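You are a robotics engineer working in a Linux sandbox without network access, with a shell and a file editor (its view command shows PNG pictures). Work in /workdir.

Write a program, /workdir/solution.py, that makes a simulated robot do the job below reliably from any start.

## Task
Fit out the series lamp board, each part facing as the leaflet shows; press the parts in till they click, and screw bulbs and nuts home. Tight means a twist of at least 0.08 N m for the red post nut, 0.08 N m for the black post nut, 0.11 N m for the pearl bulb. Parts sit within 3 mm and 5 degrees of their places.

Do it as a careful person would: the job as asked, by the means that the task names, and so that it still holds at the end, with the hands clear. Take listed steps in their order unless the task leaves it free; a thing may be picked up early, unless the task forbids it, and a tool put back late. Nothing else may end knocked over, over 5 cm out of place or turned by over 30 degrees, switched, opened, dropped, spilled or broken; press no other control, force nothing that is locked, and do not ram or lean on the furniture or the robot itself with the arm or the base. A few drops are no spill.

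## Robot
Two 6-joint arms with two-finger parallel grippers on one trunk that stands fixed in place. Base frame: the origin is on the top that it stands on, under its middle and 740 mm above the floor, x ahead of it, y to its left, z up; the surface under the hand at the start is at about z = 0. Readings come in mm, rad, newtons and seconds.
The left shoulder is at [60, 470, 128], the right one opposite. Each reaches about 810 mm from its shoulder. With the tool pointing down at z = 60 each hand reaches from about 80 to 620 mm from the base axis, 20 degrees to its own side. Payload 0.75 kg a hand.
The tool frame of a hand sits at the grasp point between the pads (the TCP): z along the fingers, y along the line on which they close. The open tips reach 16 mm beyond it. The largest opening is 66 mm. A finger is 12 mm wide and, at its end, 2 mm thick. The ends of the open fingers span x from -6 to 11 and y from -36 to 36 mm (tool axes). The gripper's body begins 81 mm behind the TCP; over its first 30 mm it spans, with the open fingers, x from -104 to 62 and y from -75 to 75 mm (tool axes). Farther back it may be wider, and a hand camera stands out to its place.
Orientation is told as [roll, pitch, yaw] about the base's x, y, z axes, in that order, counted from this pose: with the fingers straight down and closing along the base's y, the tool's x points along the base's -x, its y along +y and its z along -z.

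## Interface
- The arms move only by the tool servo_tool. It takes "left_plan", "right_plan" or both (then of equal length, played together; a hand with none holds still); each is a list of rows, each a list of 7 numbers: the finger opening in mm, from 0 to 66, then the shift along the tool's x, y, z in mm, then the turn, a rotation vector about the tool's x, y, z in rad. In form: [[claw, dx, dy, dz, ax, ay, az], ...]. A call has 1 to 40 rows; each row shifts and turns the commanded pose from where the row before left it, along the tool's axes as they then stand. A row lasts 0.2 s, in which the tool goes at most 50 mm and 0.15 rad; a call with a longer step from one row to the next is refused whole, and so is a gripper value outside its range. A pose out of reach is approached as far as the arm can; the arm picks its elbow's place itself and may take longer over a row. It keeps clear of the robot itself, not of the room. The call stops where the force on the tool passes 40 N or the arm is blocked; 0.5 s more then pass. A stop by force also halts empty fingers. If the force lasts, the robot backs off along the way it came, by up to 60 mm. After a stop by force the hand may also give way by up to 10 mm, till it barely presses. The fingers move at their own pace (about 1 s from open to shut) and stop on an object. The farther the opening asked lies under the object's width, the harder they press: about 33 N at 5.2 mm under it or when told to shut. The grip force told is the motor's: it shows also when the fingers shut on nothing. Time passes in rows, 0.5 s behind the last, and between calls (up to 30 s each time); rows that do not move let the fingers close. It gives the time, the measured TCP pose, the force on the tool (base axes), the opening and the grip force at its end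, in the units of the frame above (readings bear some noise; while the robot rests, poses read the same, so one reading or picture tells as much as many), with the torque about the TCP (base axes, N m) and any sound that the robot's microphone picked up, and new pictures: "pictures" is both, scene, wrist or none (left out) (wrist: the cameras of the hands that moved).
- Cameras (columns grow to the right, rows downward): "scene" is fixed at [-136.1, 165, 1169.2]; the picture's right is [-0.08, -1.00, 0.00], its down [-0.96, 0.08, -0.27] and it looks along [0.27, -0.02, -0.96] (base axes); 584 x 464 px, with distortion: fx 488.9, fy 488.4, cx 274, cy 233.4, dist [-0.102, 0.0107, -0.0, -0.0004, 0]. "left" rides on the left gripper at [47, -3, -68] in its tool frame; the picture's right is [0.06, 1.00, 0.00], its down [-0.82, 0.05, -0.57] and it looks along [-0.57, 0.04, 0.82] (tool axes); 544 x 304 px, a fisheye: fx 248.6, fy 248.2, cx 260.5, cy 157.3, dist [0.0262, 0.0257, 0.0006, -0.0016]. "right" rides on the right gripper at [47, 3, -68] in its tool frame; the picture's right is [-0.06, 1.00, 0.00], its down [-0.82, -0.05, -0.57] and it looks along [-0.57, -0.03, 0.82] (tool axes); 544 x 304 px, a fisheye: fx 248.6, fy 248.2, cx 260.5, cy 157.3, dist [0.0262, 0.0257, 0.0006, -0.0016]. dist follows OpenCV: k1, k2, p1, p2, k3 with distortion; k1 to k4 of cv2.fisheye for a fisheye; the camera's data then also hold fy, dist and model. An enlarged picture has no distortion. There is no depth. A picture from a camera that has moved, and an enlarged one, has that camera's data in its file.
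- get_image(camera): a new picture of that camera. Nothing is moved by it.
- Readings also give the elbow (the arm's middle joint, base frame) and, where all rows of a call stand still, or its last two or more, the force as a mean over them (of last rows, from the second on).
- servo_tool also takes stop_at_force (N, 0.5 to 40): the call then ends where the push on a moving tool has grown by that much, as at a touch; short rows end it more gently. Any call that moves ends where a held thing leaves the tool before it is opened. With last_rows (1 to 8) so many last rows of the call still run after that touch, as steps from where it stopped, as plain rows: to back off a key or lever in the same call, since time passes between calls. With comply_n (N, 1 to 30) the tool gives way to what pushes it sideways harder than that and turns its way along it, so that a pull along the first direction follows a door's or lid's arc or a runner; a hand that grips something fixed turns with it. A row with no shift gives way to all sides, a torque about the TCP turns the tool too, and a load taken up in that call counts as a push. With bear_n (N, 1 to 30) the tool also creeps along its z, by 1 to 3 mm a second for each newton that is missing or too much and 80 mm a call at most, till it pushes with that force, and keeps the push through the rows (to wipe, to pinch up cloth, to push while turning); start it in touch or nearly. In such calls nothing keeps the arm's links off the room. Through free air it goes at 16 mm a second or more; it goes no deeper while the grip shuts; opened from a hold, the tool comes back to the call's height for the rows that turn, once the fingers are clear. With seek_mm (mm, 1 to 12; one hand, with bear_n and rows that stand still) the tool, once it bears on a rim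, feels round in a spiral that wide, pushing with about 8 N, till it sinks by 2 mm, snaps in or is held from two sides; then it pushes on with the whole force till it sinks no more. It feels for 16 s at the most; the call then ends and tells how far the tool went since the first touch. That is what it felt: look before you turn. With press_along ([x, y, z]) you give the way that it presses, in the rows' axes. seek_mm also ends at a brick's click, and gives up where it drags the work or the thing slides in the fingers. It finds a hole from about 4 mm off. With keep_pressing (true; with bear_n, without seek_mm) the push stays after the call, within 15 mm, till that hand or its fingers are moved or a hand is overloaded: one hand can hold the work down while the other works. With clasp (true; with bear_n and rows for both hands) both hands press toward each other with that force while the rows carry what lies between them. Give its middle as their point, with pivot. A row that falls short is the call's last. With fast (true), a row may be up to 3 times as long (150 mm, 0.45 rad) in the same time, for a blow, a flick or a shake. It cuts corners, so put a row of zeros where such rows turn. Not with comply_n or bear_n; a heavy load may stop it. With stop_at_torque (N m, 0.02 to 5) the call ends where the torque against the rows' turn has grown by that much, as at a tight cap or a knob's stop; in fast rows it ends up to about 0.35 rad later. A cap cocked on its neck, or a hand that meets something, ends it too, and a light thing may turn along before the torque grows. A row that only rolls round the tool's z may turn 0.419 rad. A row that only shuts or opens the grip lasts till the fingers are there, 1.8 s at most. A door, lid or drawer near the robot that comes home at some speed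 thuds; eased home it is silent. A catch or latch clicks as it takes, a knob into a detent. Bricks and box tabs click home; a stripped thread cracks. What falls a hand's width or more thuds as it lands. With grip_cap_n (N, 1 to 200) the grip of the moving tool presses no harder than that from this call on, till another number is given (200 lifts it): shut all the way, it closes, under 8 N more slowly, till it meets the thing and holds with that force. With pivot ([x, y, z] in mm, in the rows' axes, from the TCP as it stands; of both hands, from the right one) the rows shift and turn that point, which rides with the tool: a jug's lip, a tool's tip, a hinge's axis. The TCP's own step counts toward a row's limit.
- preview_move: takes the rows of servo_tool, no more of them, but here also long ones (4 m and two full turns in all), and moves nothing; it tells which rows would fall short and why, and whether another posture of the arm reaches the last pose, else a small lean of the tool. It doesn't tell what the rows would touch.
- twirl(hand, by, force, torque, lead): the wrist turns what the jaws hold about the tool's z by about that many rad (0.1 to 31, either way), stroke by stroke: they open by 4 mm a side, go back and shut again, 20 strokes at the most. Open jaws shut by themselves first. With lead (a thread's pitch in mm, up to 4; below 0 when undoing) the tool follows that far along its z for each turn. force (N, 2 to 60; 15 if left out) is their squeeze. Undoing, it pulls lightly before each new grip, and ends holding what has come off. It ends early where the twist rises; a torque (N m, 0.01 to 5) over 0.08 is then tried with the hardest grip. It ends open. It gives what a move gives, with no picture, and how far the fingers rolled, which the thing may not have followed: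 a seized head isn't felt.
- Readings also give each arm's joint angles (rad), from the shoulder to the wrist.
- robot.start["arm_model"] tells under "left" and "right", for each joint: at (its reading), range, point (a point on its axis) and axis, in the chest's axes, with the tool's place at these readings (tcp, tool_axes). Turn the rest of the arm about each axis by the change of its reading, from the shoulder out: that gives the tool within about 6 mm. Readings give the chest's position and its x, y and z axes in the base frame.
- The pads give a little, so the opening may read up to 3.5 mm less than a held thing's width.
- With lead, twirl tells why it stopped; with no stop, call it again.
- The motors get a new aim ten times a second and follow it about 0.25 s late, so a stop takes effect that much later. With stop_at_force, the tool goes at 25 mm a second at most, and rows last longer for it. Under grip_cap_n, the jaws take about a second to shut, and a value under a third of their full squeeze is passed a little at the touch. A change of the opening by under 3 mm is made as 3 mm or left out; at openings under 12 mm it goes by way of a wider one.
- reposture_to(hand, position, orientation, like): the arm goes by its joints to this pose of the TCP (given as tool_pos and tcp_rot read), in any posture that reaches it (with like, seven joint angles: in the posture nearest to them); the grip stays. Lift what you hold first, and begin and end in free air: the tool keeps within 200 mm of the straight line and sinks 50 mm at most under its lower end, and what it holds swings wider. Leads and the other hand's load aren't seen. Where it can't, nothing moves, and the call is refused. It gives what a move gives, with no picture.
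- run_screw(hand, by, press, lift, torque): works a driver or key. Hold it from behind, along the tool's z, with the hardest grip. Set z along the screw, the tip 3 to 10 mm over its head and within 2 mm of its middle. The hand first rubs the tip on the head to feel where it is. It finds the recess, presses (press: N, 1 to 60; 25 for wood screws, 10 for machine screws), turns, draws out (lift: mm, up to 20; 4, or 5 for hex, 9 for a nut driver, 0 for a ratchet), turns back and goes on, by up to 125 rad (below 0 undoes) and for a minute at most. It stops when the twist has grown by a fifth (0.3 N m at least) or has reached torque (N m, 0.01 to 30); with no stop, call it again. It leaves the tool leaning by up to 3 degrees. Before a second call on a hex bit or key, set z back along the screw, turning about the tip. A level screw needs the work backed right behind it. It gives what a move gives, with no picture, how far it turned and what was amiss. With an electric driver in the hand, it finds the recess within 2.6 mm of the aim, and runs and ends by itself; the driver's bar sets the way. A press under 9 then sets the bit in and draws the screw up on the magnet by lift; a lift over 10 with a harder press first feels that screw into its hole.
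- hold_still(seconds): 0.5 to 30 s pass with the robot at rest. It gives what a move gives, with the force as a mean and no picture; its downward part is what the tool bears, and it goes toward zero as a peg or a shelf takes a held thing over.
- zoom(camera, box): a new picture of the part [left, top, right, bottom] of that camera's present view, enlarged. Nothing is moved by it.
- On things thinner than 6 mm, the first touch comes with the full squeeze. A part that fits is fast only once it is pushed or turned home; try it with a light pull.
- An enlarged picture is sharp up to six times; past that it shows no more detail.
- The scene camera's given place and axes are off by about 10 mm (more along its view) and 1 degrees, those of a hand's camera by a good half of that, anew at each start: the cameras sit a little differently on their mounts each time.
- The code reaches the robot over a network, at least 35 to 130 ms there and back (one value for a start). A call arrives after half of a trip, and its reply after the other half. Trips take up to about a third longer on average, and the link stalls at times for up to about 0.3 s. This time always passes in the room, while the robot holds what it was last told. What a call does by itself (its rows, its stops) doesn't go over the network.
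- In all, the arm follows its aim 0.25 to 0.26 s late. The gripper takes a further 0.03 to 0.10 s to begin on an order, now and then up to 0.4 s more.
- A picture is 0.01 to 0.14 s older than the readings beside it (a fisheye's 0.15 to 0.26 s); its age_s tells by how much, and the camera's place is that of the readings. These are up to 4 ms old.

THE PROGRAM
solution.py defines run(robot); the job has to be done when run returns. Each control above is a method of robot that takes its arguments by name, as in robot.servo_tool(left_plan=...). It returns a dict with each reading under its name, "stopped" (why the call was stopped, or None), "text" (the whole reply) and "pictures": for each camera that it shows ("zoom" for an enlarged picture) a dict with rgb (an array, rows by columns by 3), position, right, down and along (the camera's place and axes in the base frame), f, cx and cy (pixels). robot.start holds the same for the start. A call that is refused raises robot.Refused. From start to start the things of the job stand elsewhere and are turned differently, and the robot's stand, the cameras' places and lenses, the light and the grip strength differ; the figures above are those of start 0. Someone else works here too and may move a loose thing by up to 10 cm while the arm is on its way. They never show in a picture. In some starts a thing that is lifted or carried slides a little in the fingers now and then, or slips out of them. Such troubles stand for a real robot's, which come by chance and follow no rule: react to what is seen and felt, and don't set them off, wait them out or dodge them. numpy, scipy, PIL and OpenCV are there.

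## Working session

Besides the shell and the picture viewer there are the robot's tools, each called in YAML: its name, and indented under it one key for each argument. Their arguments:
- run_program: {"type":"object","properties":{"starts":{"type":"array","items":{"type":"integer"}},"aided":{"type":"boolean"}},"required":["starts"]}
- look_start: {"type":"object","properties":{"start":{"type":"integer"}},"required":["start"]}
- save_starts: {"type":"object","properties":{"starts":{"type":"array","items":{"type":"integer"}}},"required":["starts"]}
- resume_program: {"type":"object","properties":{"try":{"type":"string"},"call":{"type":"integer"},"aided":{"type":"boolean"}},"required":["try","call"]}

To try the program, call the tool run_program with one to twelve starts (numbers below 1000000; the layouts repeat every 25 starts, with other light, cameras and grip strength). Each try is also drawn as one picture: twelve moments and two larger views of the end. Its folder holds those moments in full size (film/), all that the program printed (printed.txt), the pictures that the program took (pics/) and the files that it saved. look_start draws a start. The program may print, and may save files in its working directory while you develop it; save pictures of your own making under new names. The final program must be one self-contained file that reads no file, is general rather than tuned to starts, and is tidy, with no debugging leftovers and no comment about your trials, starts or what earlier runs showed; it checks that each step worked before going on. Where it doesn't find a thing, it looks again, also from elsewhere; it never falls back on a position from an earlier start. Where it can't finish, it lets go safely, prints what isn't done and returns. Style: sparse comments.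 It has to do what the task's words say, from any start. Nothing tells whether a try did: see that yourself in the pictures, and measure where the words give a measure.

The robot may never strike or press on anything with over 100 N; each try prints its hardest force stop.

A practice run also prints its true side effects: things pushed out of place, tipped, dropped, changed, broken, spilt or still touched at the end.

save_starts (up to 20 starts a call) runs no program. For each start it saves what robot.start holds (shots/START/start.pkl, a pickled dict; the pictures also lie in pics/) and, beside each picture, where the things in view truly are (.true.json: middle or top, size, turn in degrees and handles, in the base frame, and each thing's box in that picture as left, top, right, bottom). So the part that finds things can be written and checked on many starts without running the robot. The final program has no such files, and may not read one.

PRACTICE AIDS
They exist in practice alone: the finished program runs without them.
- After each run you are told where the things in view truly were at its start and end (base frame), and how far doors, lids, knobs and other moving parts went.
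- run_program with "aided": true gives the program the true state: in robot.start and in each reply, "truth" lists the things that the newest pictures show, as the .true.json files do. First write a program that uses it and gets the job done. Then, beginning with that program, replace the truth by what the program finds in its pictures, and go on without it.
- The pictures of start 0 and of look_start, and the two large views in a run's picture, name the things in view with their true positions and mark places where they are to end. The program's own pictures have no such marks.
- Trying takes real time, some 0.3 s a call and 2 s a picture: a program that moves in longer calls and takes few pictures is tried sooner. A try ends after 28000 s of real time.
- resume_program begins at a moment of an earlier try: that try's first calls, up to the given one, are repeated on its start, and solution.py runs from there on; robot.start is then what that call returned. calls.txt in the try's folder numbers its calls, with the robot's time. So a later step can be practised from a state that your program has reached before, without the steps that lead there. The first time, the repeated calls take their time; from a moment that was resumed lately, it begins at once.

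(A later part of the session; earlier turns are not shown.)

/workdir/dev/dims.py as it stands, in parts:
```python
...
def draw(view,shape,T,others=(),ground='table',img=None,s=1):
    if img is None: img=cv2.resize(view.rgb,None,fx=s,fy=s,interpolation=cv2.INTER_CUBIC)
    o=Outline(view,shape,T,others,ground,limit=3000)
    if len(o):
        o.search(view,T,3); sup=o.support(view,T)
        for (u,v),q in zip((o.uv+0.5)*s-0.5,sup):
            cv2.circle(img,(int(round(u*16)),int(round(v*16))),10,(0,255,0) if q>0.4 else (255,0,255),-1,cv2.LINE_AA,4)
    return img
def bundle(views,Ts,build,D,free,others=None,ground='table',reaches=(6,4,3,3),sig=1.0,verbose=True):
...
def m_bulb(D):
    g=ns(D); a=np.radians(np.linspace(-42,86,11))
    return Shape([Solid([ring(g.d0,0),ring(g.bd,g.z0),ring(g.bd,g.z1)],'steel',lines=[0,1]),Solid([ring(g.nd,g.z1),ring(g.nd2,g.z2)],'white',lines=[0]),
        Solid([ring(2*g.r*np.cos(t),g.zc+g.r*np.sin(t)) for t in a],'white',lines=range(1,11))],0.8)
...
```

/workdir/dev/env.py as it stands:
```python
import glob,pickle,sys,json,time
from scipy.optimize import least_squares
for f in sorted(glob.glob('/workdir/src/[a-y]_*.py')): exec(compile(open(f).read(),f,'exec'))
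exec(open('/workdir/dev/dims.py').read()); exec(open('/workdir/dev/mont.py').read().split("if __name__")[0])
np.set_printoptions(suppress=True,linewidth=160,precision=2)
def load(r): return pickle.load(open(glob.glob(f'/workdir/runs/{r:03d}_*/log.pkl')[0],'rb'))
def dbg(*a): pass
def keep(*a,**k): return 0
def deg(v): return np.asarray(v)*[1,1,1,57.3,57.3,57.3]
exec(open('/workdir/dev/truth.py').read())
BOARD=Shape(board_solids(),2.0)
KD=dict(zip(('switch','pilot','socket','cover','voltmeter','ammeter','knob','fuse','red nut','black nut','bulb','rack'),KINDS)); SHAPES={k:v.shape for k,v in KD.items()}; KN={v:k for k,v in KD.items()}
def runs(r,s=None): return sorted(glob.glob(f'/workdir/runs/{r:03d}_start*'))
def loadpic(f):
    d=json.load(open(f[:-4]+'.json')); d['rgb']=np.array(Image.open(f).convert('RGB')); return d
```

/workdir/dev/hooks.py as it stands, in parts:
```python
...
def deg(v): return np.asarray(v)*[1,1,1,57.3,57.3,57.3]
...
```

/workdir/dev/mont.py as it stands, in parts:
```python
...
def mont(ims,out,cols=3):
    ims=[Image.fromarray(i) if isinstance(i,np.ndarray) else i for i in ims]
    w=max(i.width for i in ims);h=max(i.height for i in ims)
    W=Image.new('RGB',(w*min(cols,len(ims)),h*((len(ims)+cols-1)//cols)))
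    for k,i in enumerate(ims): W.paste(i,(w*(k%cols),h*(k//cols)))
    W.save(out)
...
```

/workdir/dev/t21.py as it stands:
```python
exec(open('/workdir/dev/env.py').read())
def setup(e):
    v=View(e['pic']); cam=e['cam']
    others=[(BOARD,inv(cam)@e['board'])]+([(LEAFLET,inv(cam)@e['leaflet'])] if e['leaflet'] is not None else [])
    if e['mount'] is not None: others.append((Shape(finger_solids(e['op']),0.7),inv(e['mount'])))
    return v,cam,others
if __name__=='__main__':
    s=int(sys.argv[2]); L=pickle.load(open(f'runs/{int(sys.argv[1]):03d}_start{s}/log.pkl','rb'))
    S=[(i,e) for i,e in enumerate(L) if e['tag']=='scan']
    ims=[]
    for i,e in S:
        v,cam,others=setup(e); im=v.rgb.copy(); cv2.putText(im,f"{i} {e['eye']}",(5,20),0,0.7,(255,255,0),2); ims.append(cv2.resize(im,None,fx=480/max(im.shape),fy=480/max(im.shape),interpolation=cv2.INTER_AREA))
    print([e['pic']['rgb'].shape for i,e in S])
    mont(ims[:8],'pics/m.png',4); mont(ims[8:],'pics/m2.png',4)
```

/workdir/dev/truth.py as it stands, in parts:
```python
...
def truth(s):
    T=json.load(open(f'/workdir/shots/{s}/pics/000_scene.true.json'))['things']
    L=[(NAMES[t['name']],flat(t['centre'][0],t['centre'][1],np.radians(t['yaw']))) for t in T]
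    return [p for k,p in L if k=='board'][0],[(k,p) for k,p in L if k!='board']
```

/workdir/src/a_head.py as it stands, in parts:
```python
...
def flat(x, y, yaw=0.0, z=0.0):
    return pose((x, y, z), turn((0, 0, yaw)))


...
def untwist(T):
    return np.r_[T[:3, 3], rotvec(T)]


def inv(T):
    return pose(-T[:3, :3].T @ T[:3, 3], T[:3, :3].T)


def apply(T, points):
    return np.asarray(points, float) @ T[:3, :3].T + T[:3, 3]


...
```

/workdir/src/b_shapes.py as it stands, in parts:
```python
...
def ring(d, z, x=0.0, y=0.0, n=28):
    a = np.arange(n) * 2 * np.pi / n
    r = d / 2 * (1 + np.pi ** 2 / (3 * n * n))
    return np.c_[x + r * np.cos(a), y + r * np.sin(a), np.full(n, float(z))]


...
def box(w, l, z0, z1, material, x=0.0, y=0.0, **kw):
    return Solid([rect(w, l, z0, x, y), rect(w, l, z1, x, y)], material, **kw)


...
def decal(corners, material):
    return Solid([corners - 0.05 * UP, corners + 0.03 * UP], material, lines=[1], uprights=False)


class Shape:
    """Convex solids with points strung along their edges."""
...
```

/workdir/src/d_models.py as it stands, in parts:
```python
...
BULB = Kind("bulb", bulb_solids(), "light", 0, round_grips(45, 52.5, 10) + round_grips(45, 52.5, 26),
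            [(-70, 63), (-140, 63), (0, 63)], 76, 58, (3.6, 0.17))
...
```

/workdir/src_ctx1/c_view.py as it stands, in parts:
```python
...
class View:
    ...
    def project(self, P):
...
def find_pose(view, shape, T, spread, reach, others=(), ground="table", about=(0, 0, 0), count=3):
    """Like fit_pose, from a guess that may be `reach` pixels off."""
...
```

View /workdir/pics/m.png

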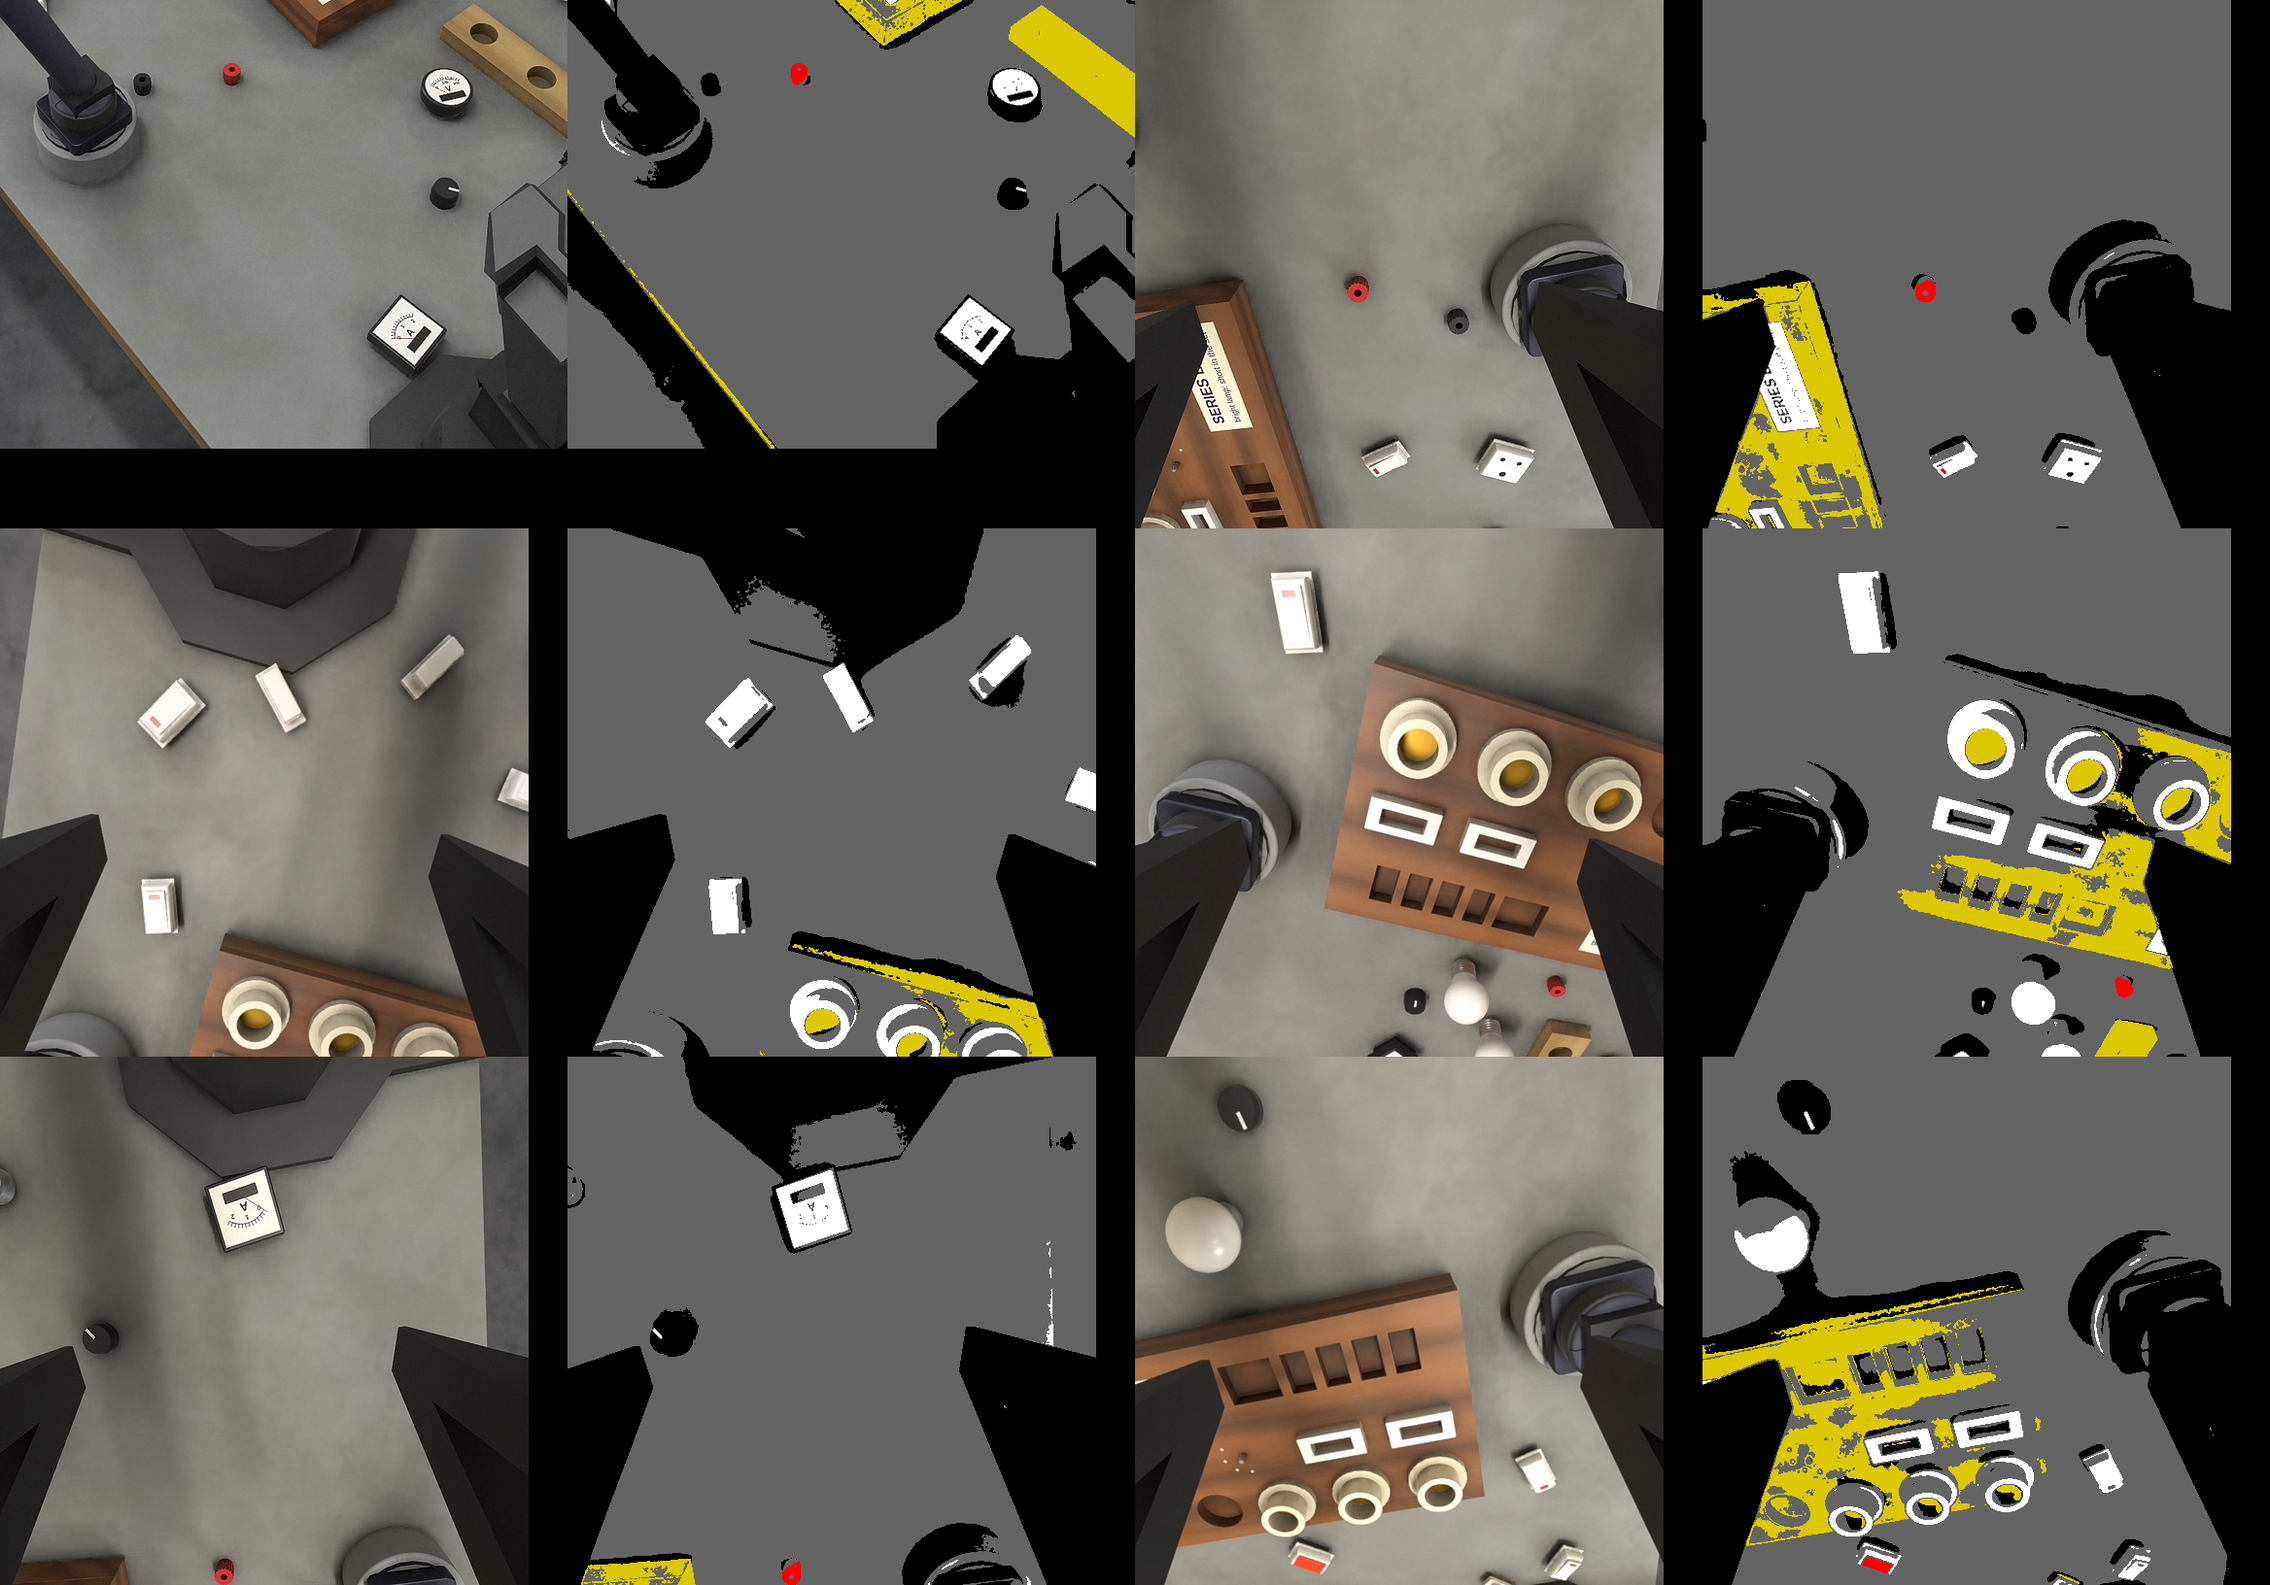

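```bash
cd /workdir && cat dev/t17.py; sed -n '/^def bundle/,$p' dev/dims.py
```

```text
exec(open('/workdir/dev/env.py').read())
L=load(10); L5=load(5); r=np.radians; ims=[]
def m_amm2(D):
    g=ns(D); return Shape([box(38,38,0,g.z1,'black',lines=[],uprights=False),Solid([rect(g.d,g.d,g.z1),rect(g.d,g.d,g.z2),rect(g.td,g.td,g.z3)],'black',lines=[0,1,2]),decal(rect(g.dd,g.dd,g.z3),'cream'),box(g.bw,g.bl,g.z3,g.z4,'black',0,g.by)],0.6)
def go(name,b,d,fixed,items):
    sh=b(d); V=[];Ts=[];O=[]
    for e,T in items:
        v=View(e['pic']); o=[(Shape(finger_solids(e['op']),0.7),inv(e['mount']))] if 'mount' in e else []
        if T is None: T=e['T0']; sp=[5,5,8,.02,.02,.1]; re=50
        else: T=inv(v.told)@T if T[2,2]>.99 else T; sp=[15,15,10,.05,.05,.05]; re=170
        f=find_pose(v,sh,T,np.array(sp),re,o,about=(0,0,15),count=6); f=fit_pose(v,sh,f.T,np.array(sp),12,others=o,about=(0,0,15))
        V.append(v);Ts.append(f.T);O.append(o)
    print(name,end=': '); d2,Ts=bundle(V,Ts,b,d,[n for n in d if n not in fixed],O,reaches=(12,8,6,4,3),sig=1.0)
    print([round(fit_pose(v,b(d2),T,np.array([1,1,1,.01,.01,.01]),3,others=o).score,2) for v,T,o in zip(V,Ts,O)])
    return [draw(v,b(d2),T,o) for v,T,o in zip(V,Ts,O)]
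A=flat(202,-280,r(-36))

def m_amm3(D):
    g=ns(D); return Shape([box(38,38,0,g.z1,'black',lines=[],uprights=False),box(g.d,g.d,g.z1,g.z2,'black'),decal(rect(g.dd,g.dd,g.z3),'cream'),box(g.bw,g.bl,g.z3,g.z4,'black',0,g.by)],0.6)
for dd in (42,42.8):
  k=dd/44
  im=go('amm',m_amm3,dict(z1=11,d=47.8,z2=24.7,z3=25,dd=dd,bw=26.08*k,bl=7.7*k,by=-11.9*k,z4=25.8),['d','z3'],[(L5[15],A),(L5[23],A),(L[21],None),(L[29],None),(L[23],L[23]['T']),(L[20],None),(L[22],None)])
V=flat(475,-248,r(-60))
for dd in (42,43.8):
  k=dd/44
  go('volt',m_volt,dict(pd=42,z1=11,d=50.4,z2=23.7,td=48.3,z3=25,dd=dd,bw=26.08*k,bl=7.7*k,by=-11.9*k,z4=25.8),['d','z3','pd'],[(L5[14],V),(L5[20],V)])
mont(im[:4],'pics/m.png',4)
def bundle(views,Ts,build,D,free,others=None,ground='table',reaches=(6,4,3,3),sig=1.0,verbose=True):
    D=dict(D); D0=dict(D); Ts=list(Ts); n=len(free); others=others or [()]*len(views)
    for reach in reaches:
        sh=build(D); e0=sh.edges
        dE=[]
        for k in free:
            h=0.002 if k.startswith('da') or k.startswith('ang') else 0.02
            D2=dict(D); D2[k]+=h; dE.append((build(D2).edges-e0)/h)
        steps=np.array([0.05]*3+[0.001]*3); Ls=[]
        for i,(v,T) in enumerate(zip(views,Ts)):
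            o=Outline(v,sh,T,others[i],ground,limit=1500); o.search(v,T,reach)
            Jp=np.stack([o.moved(v,T@twist(d)) for d in np.diag(steps)],1)/steps
            ei=sh.edge[o.index]; fr=sh.part[o.index]
            Jd=np.stack([((v.project(apply(T,o.points+0.01*(d[ei,:3]*(1-fr)+d[ei,3:6]*fr)))-o.uv)*o.normal).sum(1)/0.01 for d in dE],1)
            Ls.append((o,np.c_[Jd,Jp]))
        x=np.zeros(n+6*len(views))
        for blur in np.geomspace(reach/2,0.8,8):
            H=np.eye(len(x))*1e-6; b=np.zeros(len(x)); rr=[]
            H[:n,:n]+=np.eye(n)/sig**2; b[:n]-=(np.array([D[k]-D0[k] for k in free])+x[:n])/sig**2
            for i,(o,J) in enumerate(Ls):
                ix=np.r_[np.arange(n),n+6*i+np.arange(6)]
                r,w=o.misfit(J@x[ix],blur); H[np.ix_(ix,ix)]+=(J.T*w)@J; b[ix]+=J.T@(w*r); rr.append(np.sqrt((w*r*r).sum()/w.sum()))
            x+=np.linalg.solve(H,b)
        for j,k in enumerate(free): D[k]+=x[j]
        Ts=[T@twist(x[n+6*i:n+6*i+6]) for i,T in enumerate(Ts)]
    sd=np.sqrt(np.diag(np.linalg.inv(H)))
    if verbose: print(' '.join(f'{k}={D[k]:.2f}'+('?' if sd[j]>0.15 else '') for j,k in enumerate(free))); print('rms',np.round(rr,2))
    return D,Ts
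def fingers_p(D,op):
    g=type('o',(),D); S=[]
    for s in (1,-1):
        def sec(x0,x1,y0,y1,z):
            return rect(x1-x0,y1-y0,z,(x0+x1)/2,s*(op/2+(y0+y1)/2))
        S.append(Solid([sec(g.bx0,g.bx1,g.by0,g.by1,-30),sec(g.tx0,g.tx1,g.ty0,g.ty1,g.tz)],'finger',lines=[1]))
    return Shape(S,0.7)
def ns(D): return type('o',(),D)
MOD=dict(pw=19,pl=34,z1=10,fw=26,fl=46,z2=12,bw=22,bl=40,z3=21,tw=20,tl=38,z4=24)
def module(g,dw=0):
    return [box(g.pw+dw,g.pl,0,g.z1,'black'),box(g.fw+dw,g.fl,g.z1,g.z2,'white'),
            Solid([rect(g.bw+dw,g.bl,g.z2),rect(g.bw+dw,g.bl,g.z3),rect(g.tw+dw,g.tl,g.z4)],'white')]
def slope(P,za,zb,l): 
    P=P.copy(); P[:,2]+=(za+zb)/2+P[:,1]*(zb-za)/l; return P
def m_switch(D):
    g=ns(D)
    return Shape(module(g)+[Solid([rect(g.rw,g.rl,g.z4-1),slope(rect(g.rw,g.rl,0),g.za,g.zb,g.rl)],'white',lines=[1]),
       Solid([slope(rect(g.mw,g.ml,-.1,0,g.my),g.za,g.zb,g.rl),slope(rect(g.mw,g.ml,g.mh,0,g.my),g.za,g.zb,g.rl)],'red')],0.6)
def m_pilot(D):
    g=ns(D); return Shape(module(g)+[box(g.rw,g.rl,g.z4,g.zt,'red')],0.6)
def m_three(D):
    g=ns(D); return Shape(module(g,22)+[decal(ring(g.d1,g.z4,0,g.y1,16),'bore')]+[decal(ring(g.d2,g.z4,s*g.x2,g.y2,16),'bore') for s in(1,-1)],0.6)
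def m_fuse(D):
    g=ns(D); return Shape([box(g.pw,g.pl,0,g.z1,'brass'),box(g.fw,g.fl,g.z1,g.z2,'white'),box(g.bw,g.bl,g.z2,g.z3,'white')],0.6)
def m_volt(D):
    g=ns(D); return Shape([drum(g.pd,0,g.z1,'black'),Solid([ring(g.d,g.z1),ring(g.d,g.z2),ring(g.td,g.z3)],'black'),decal(ring(g.dd,g.z3,n=40),'cream'),box(g.bw,g.bl,g.z3,g.z4,'black',0,g.by)],0.6)
def m_amm(D):
    g=ns(D); return Shape([box(g.pd,g.pd,0,g.z1,'black'),box(g.d,g.d,g.z1,g.z3,'black'),decal(rect(g.dd,g.dd,g.z3),'cream'),box(g.bw,g.bl,g.z3,g.z4,'black',0,g.by)],0.6)
def m_knob(D):
    g=ns(D); return Shape([Solid([ring(g.d,0),ring(g.d,g.z1),ring(g.td,g.z2)],'black'),decal(rect(g.mw,g.ml,g.z2,0,g.my),'white')],0.5)
def m_nut(D,c='black'):
    g=ns(D); return Shape([drum(g.d,0,g.z,c),decal(ring(g.hd,g.z,n=16),'bore')],0.4)
def m_cover(D):
    g=ns(D); xs=[-92]+[v for i in range(4) for v in (g.x0+28*i-g.ww/2,g.x0+28*i+g.ww/2)]+[g.x0+123-g.ww/2-11,g.x0+123+g.ww/2+11,92]
    S=[box(184,(g.l-g.wl)/2,g.z1,g.z2,'teal',0,s*(g.l+g.wl)/4) for s in(1,-1)]
    S+=[box(b-a,g.wl,g.z1,g.z2,'teal',(a+b)/2) for a,b in zip(xs[::2],xs[1::2])]
    S+=[box(184,g.rw,0,g.z1,'teal',0,s*(g.l-g.rw)/2) for s in(1,-1)]
    return Shape(S,1.5)
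def m_bulb(D):
    g=ns(D); a=np.radians(np.linspace(-42,86,11))
    return Shape([Solid([ring(g.d0,0),ring(g.bd,g.z0),ring(g.bd,g.z1)],'steel',lines=[0,1]),Solid([ring(g.nd,g.z1),ring(g.nd2,g.z2)],'white',lines=[0]),
        Solid([ring(2*g.r*np.cos(t),g.zc+g.r*np.sin(t)) for t in a],'white',lines=range(1,11))],0.8)
PD=dict(switch=(m_switch,dict(MOD,rw=16,rl=32,za=24.5,zb=27.5,mw=8,ml=4,my=11,mh=.4)),pilot=(m_pilot,dict(MOD,rw=16,rl=32,zt=26)),
 three=(m_three,dict(MOD,d1=7,y1=10,d2=5,x2=9.5,y2=-8)),fuse=(m_fuse,dict(pw=34,pl=12,z1=10,fw=46,fl=18,z2=15,bw=36,bl=12,z3=29)),
 volt=(m_volt,dict(pd=42,z1=10,d=50,z2=24,td=47,z3=25,dd=43,bw=26,bl=8,by=-11,z4=26)),amm=(m_amm,dict(pd=38,z1=10,d=48,z3=25,dd=42,bw=26,bl=8,by=-11,z4=26)),
 knob=(m_knob,dict(d=26,z1=14,td=23,z2=18,mw=2,ml=9,my=7)),nut=(m_nut,dict(d=16.5,z=17,hd=6)),cover=(m_cover,dict(x0=-67,ww=23,l=58,wl=41,z1=2,z2=9,rw=4)),
 bulb=(m_bulb,dict(d0=22,z0=2,bd=26,z1=22,nd=26,nd2=33,z2=38,r=22.5,zc=52.5)))
```

```bash
cd /workdir && cat > dev/t25.py <<'E'
exec(open('/workdir/dev/t21.py').read().split("if __name__")[0])
def crop(v,sh,T,others=(),s=4,pad=1.5):
    uv=v.project(apply(T,sh.points)); c=(uv.min(0)+uv.max(0))/2; h=np.ptp(uv,axis=0).max()/2*pad; s=200/h
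    im=draw(v,sh,T,others,s=s); return cv2.getRectSubPix(im,(400,400),tuple(map(float,(c+.5)*s)))
if __name__=='__main__':
    L={s:pickle.load(open(f'runs/013_start{s}/log.pkl','rb')) for s in (0,17)}; ims=[]
    for s,i,n in ((17,16,0),(17,27,0),(17,28,0),(0,16,0),(0,27,1),(0,29,0),(0,20,1),(17,27,1)):
        e=L[s][i]; v,cam,o=setup(e); B,TL=truth(s); P=e['board']@inv(B)@[p for k,p in TL if k=='bulb'][n]; T=inv(cam)@P
        f=find_pose(v,BULB.shape,T,np.array([8,8,1,.01,.01,.01]),20,o,about=BULB.middle); print(f.score,(cam@f.T-P)[:3,3])
        ims.append(crop(v,BULB.shape,f.T,o))
    mont(ims,'pics/m.png',4)
E
python3 dev/t25.py
```

```text
0.7070536831536893 [ 5.04  0.77 -1.06]
0.7735175673858952 [ 6.53  1.47 -1.72]
0.8700751546014015 [ 3.29  1.1  -1.26]
0.7192768273225842 [ 3.66 -2.5  -0.92]
0.8300007640935729 [3.18 2.13 0.3 ]
0.7798293781261819 [ 3.84 -0.06 -0.43]
0.48859572021960496 [ 4.07 -5.95  0.16]
0.9084008842280641 [ 1.69  0.14 -1.54]
```

View /workdir/pics/m.png

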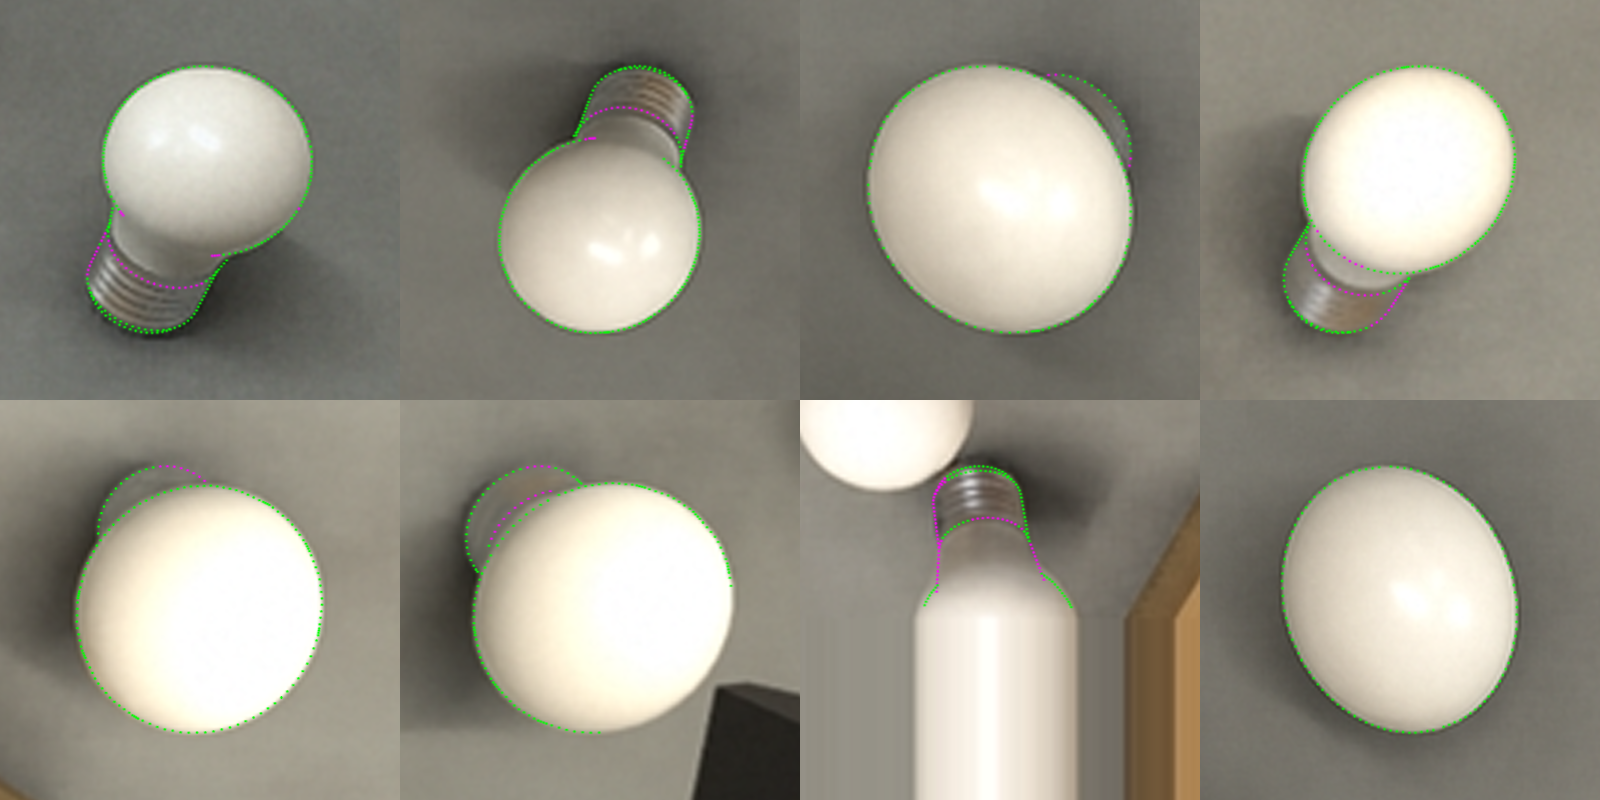

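```bash
cd /workdir && grep -o '"name": "pearl bulb"[^}]*' shots/0/pics/000_scene.true.json | head -1; cat > dev/t26.py <<'E'
exec(open('/workdir/dev/t25.py').read().split("if __name__=='__main__':\n    L=")[0])
L={s:pickle.load(open(f'runs/013_start{s}/log.pkl','rb')) for s in (0,17)}; ims=[]
V=[];Ts=[];O=[];C=[]
for s,i,n in ((17,16,0),(17,27,0),(17,11,0),(0,16,0),(0,16,1),(0,15,0),(0,29,0)):
    e=L[s][i]; v,cam,o=setup(e); B,TL=truth(s); P=e['board']@inv(B)@[p for k,p in TL if k=='bulb'][n]; T=inv(cam)@P
    f=find_pose(v,BULB.shape,T,np.array([8,8,1,.01,.01,.01]),20,o,about=BULB.middle); V.append(v);Ts.append(f.T);O.append(o);C.append((cam,P))
D=dict(d0=23,z0=3,bd=26,z1=23,nd=26,nd2=31.5,z2=38,r=22.5,zc=53.5)
D2,T2=bundle(V,Ts,m_bulb,D,['d0','z0','bd','z1','nd','nd2','z2'],O,reaches=(6,4,3,3))
for T,(cam,P) in zip(T2,C): print(deg(untwist(inv(P)@cam@T)))
ims=[crop(v,m_bulb(D2),T,o) for v,T,o in zip(V,T2,O)][:4]
def m_rack(D):
    g=ns(D); return Shape([box(g.w,g.l,0,g.h,'beech')]+[decal(ring(g.d,g.h,x),'pit') for x in (-g.p,0,g.p)],1.5)
D=dict(w=210,l=44,h=22,d=27,p=70); V=[];Ts=[];O=[];C=[]
for s,i,xy in ((17,27,(412,-226)),(17,28,(412,-226)),(17,16,(415,-224)),(0,16,(398,-314)),(0,27,(398,-314))):
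    e=L[s][i]; v,cam,o=setup(e); T=inv(cam)@flat(*xy,np.pi/2)
    f=find_pose(v,m_rack(D),T,np.array([15,15,1,.01,.01,.05]),30,o,count=6); V.append(v);Ts.append(f.T);O.append(o);C.append(cam); print(f.score)
D2,T2=bundle(V,Ts,m_rack,D,['l','h','d','p'],O,reaches=(14,10,6,4,3,3),sig=3)
for T,cam in zip(T2,C): print(deg(untwist(cam@T)))
ims+=[crop(v,m_rack(D2),T,o,pad=1.1) for v,T,o in zip(V,T2,O)][:4]
mont(ims,'pics/m.png',4)
E
python3 dev/t26.py
```

```text
"name": "pearl bulb", "centre": [513.0, -328.0, 38.0], "size": [45.0, 43.0, 75.0], "yaw": -24.0, "tilt": 0, "foot_top_z": [0.0, 75.0], "box": [443, 84, 463, 107]
d0=22.06? z0=1.98? bd=24.84? z1=23.97? nd=26.25? nd2=32.95? z2=37.28?
rms [0.32 0.26 0.31 0.3  0.25 0.3  0.35]
[-2.   13.16 -8.61  3.89  0.09 -4.57]
[-1.29  8.65 -3.83  2.99 -0.32 -3.54]
[ -2.82  15.11 -10.43   4.03   0.12  -3.98]
[ 16.72  -3.32 -18.54  -0.27  -2.52   0.71]
[-10.21  -1.52 -15.95  -0.51   2.17  -1.76]
[ 16.83  -3.14 -18.59  -0.18  -2.6    0.59]
[ 3.63  1.88 -1.55  1.58  0.06 -2.4 ]
0.3451921357231157
0.4638815031056091
0.29023476046621055
0.3289625031122779
0.3460418311627586
l=47.54 h=19.33? d=27.31 p=71.64
rms [0.22 0.18 0.24 0.24 0.22]
[ 401.7  -240.39   17.63   -0.64   -0.85   90.01]
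[ 408.39 -235.25   19.1     0.05    0.72   89.98]
[ 375.4  -249.62   42.37   -0.26    0.16   89.65]
[ 374.59 -296.97   48.22   -1.3    -0.25   90.06]
[ 391.01 -316.33   20.07   -0.58   -0.29   90.25]
```

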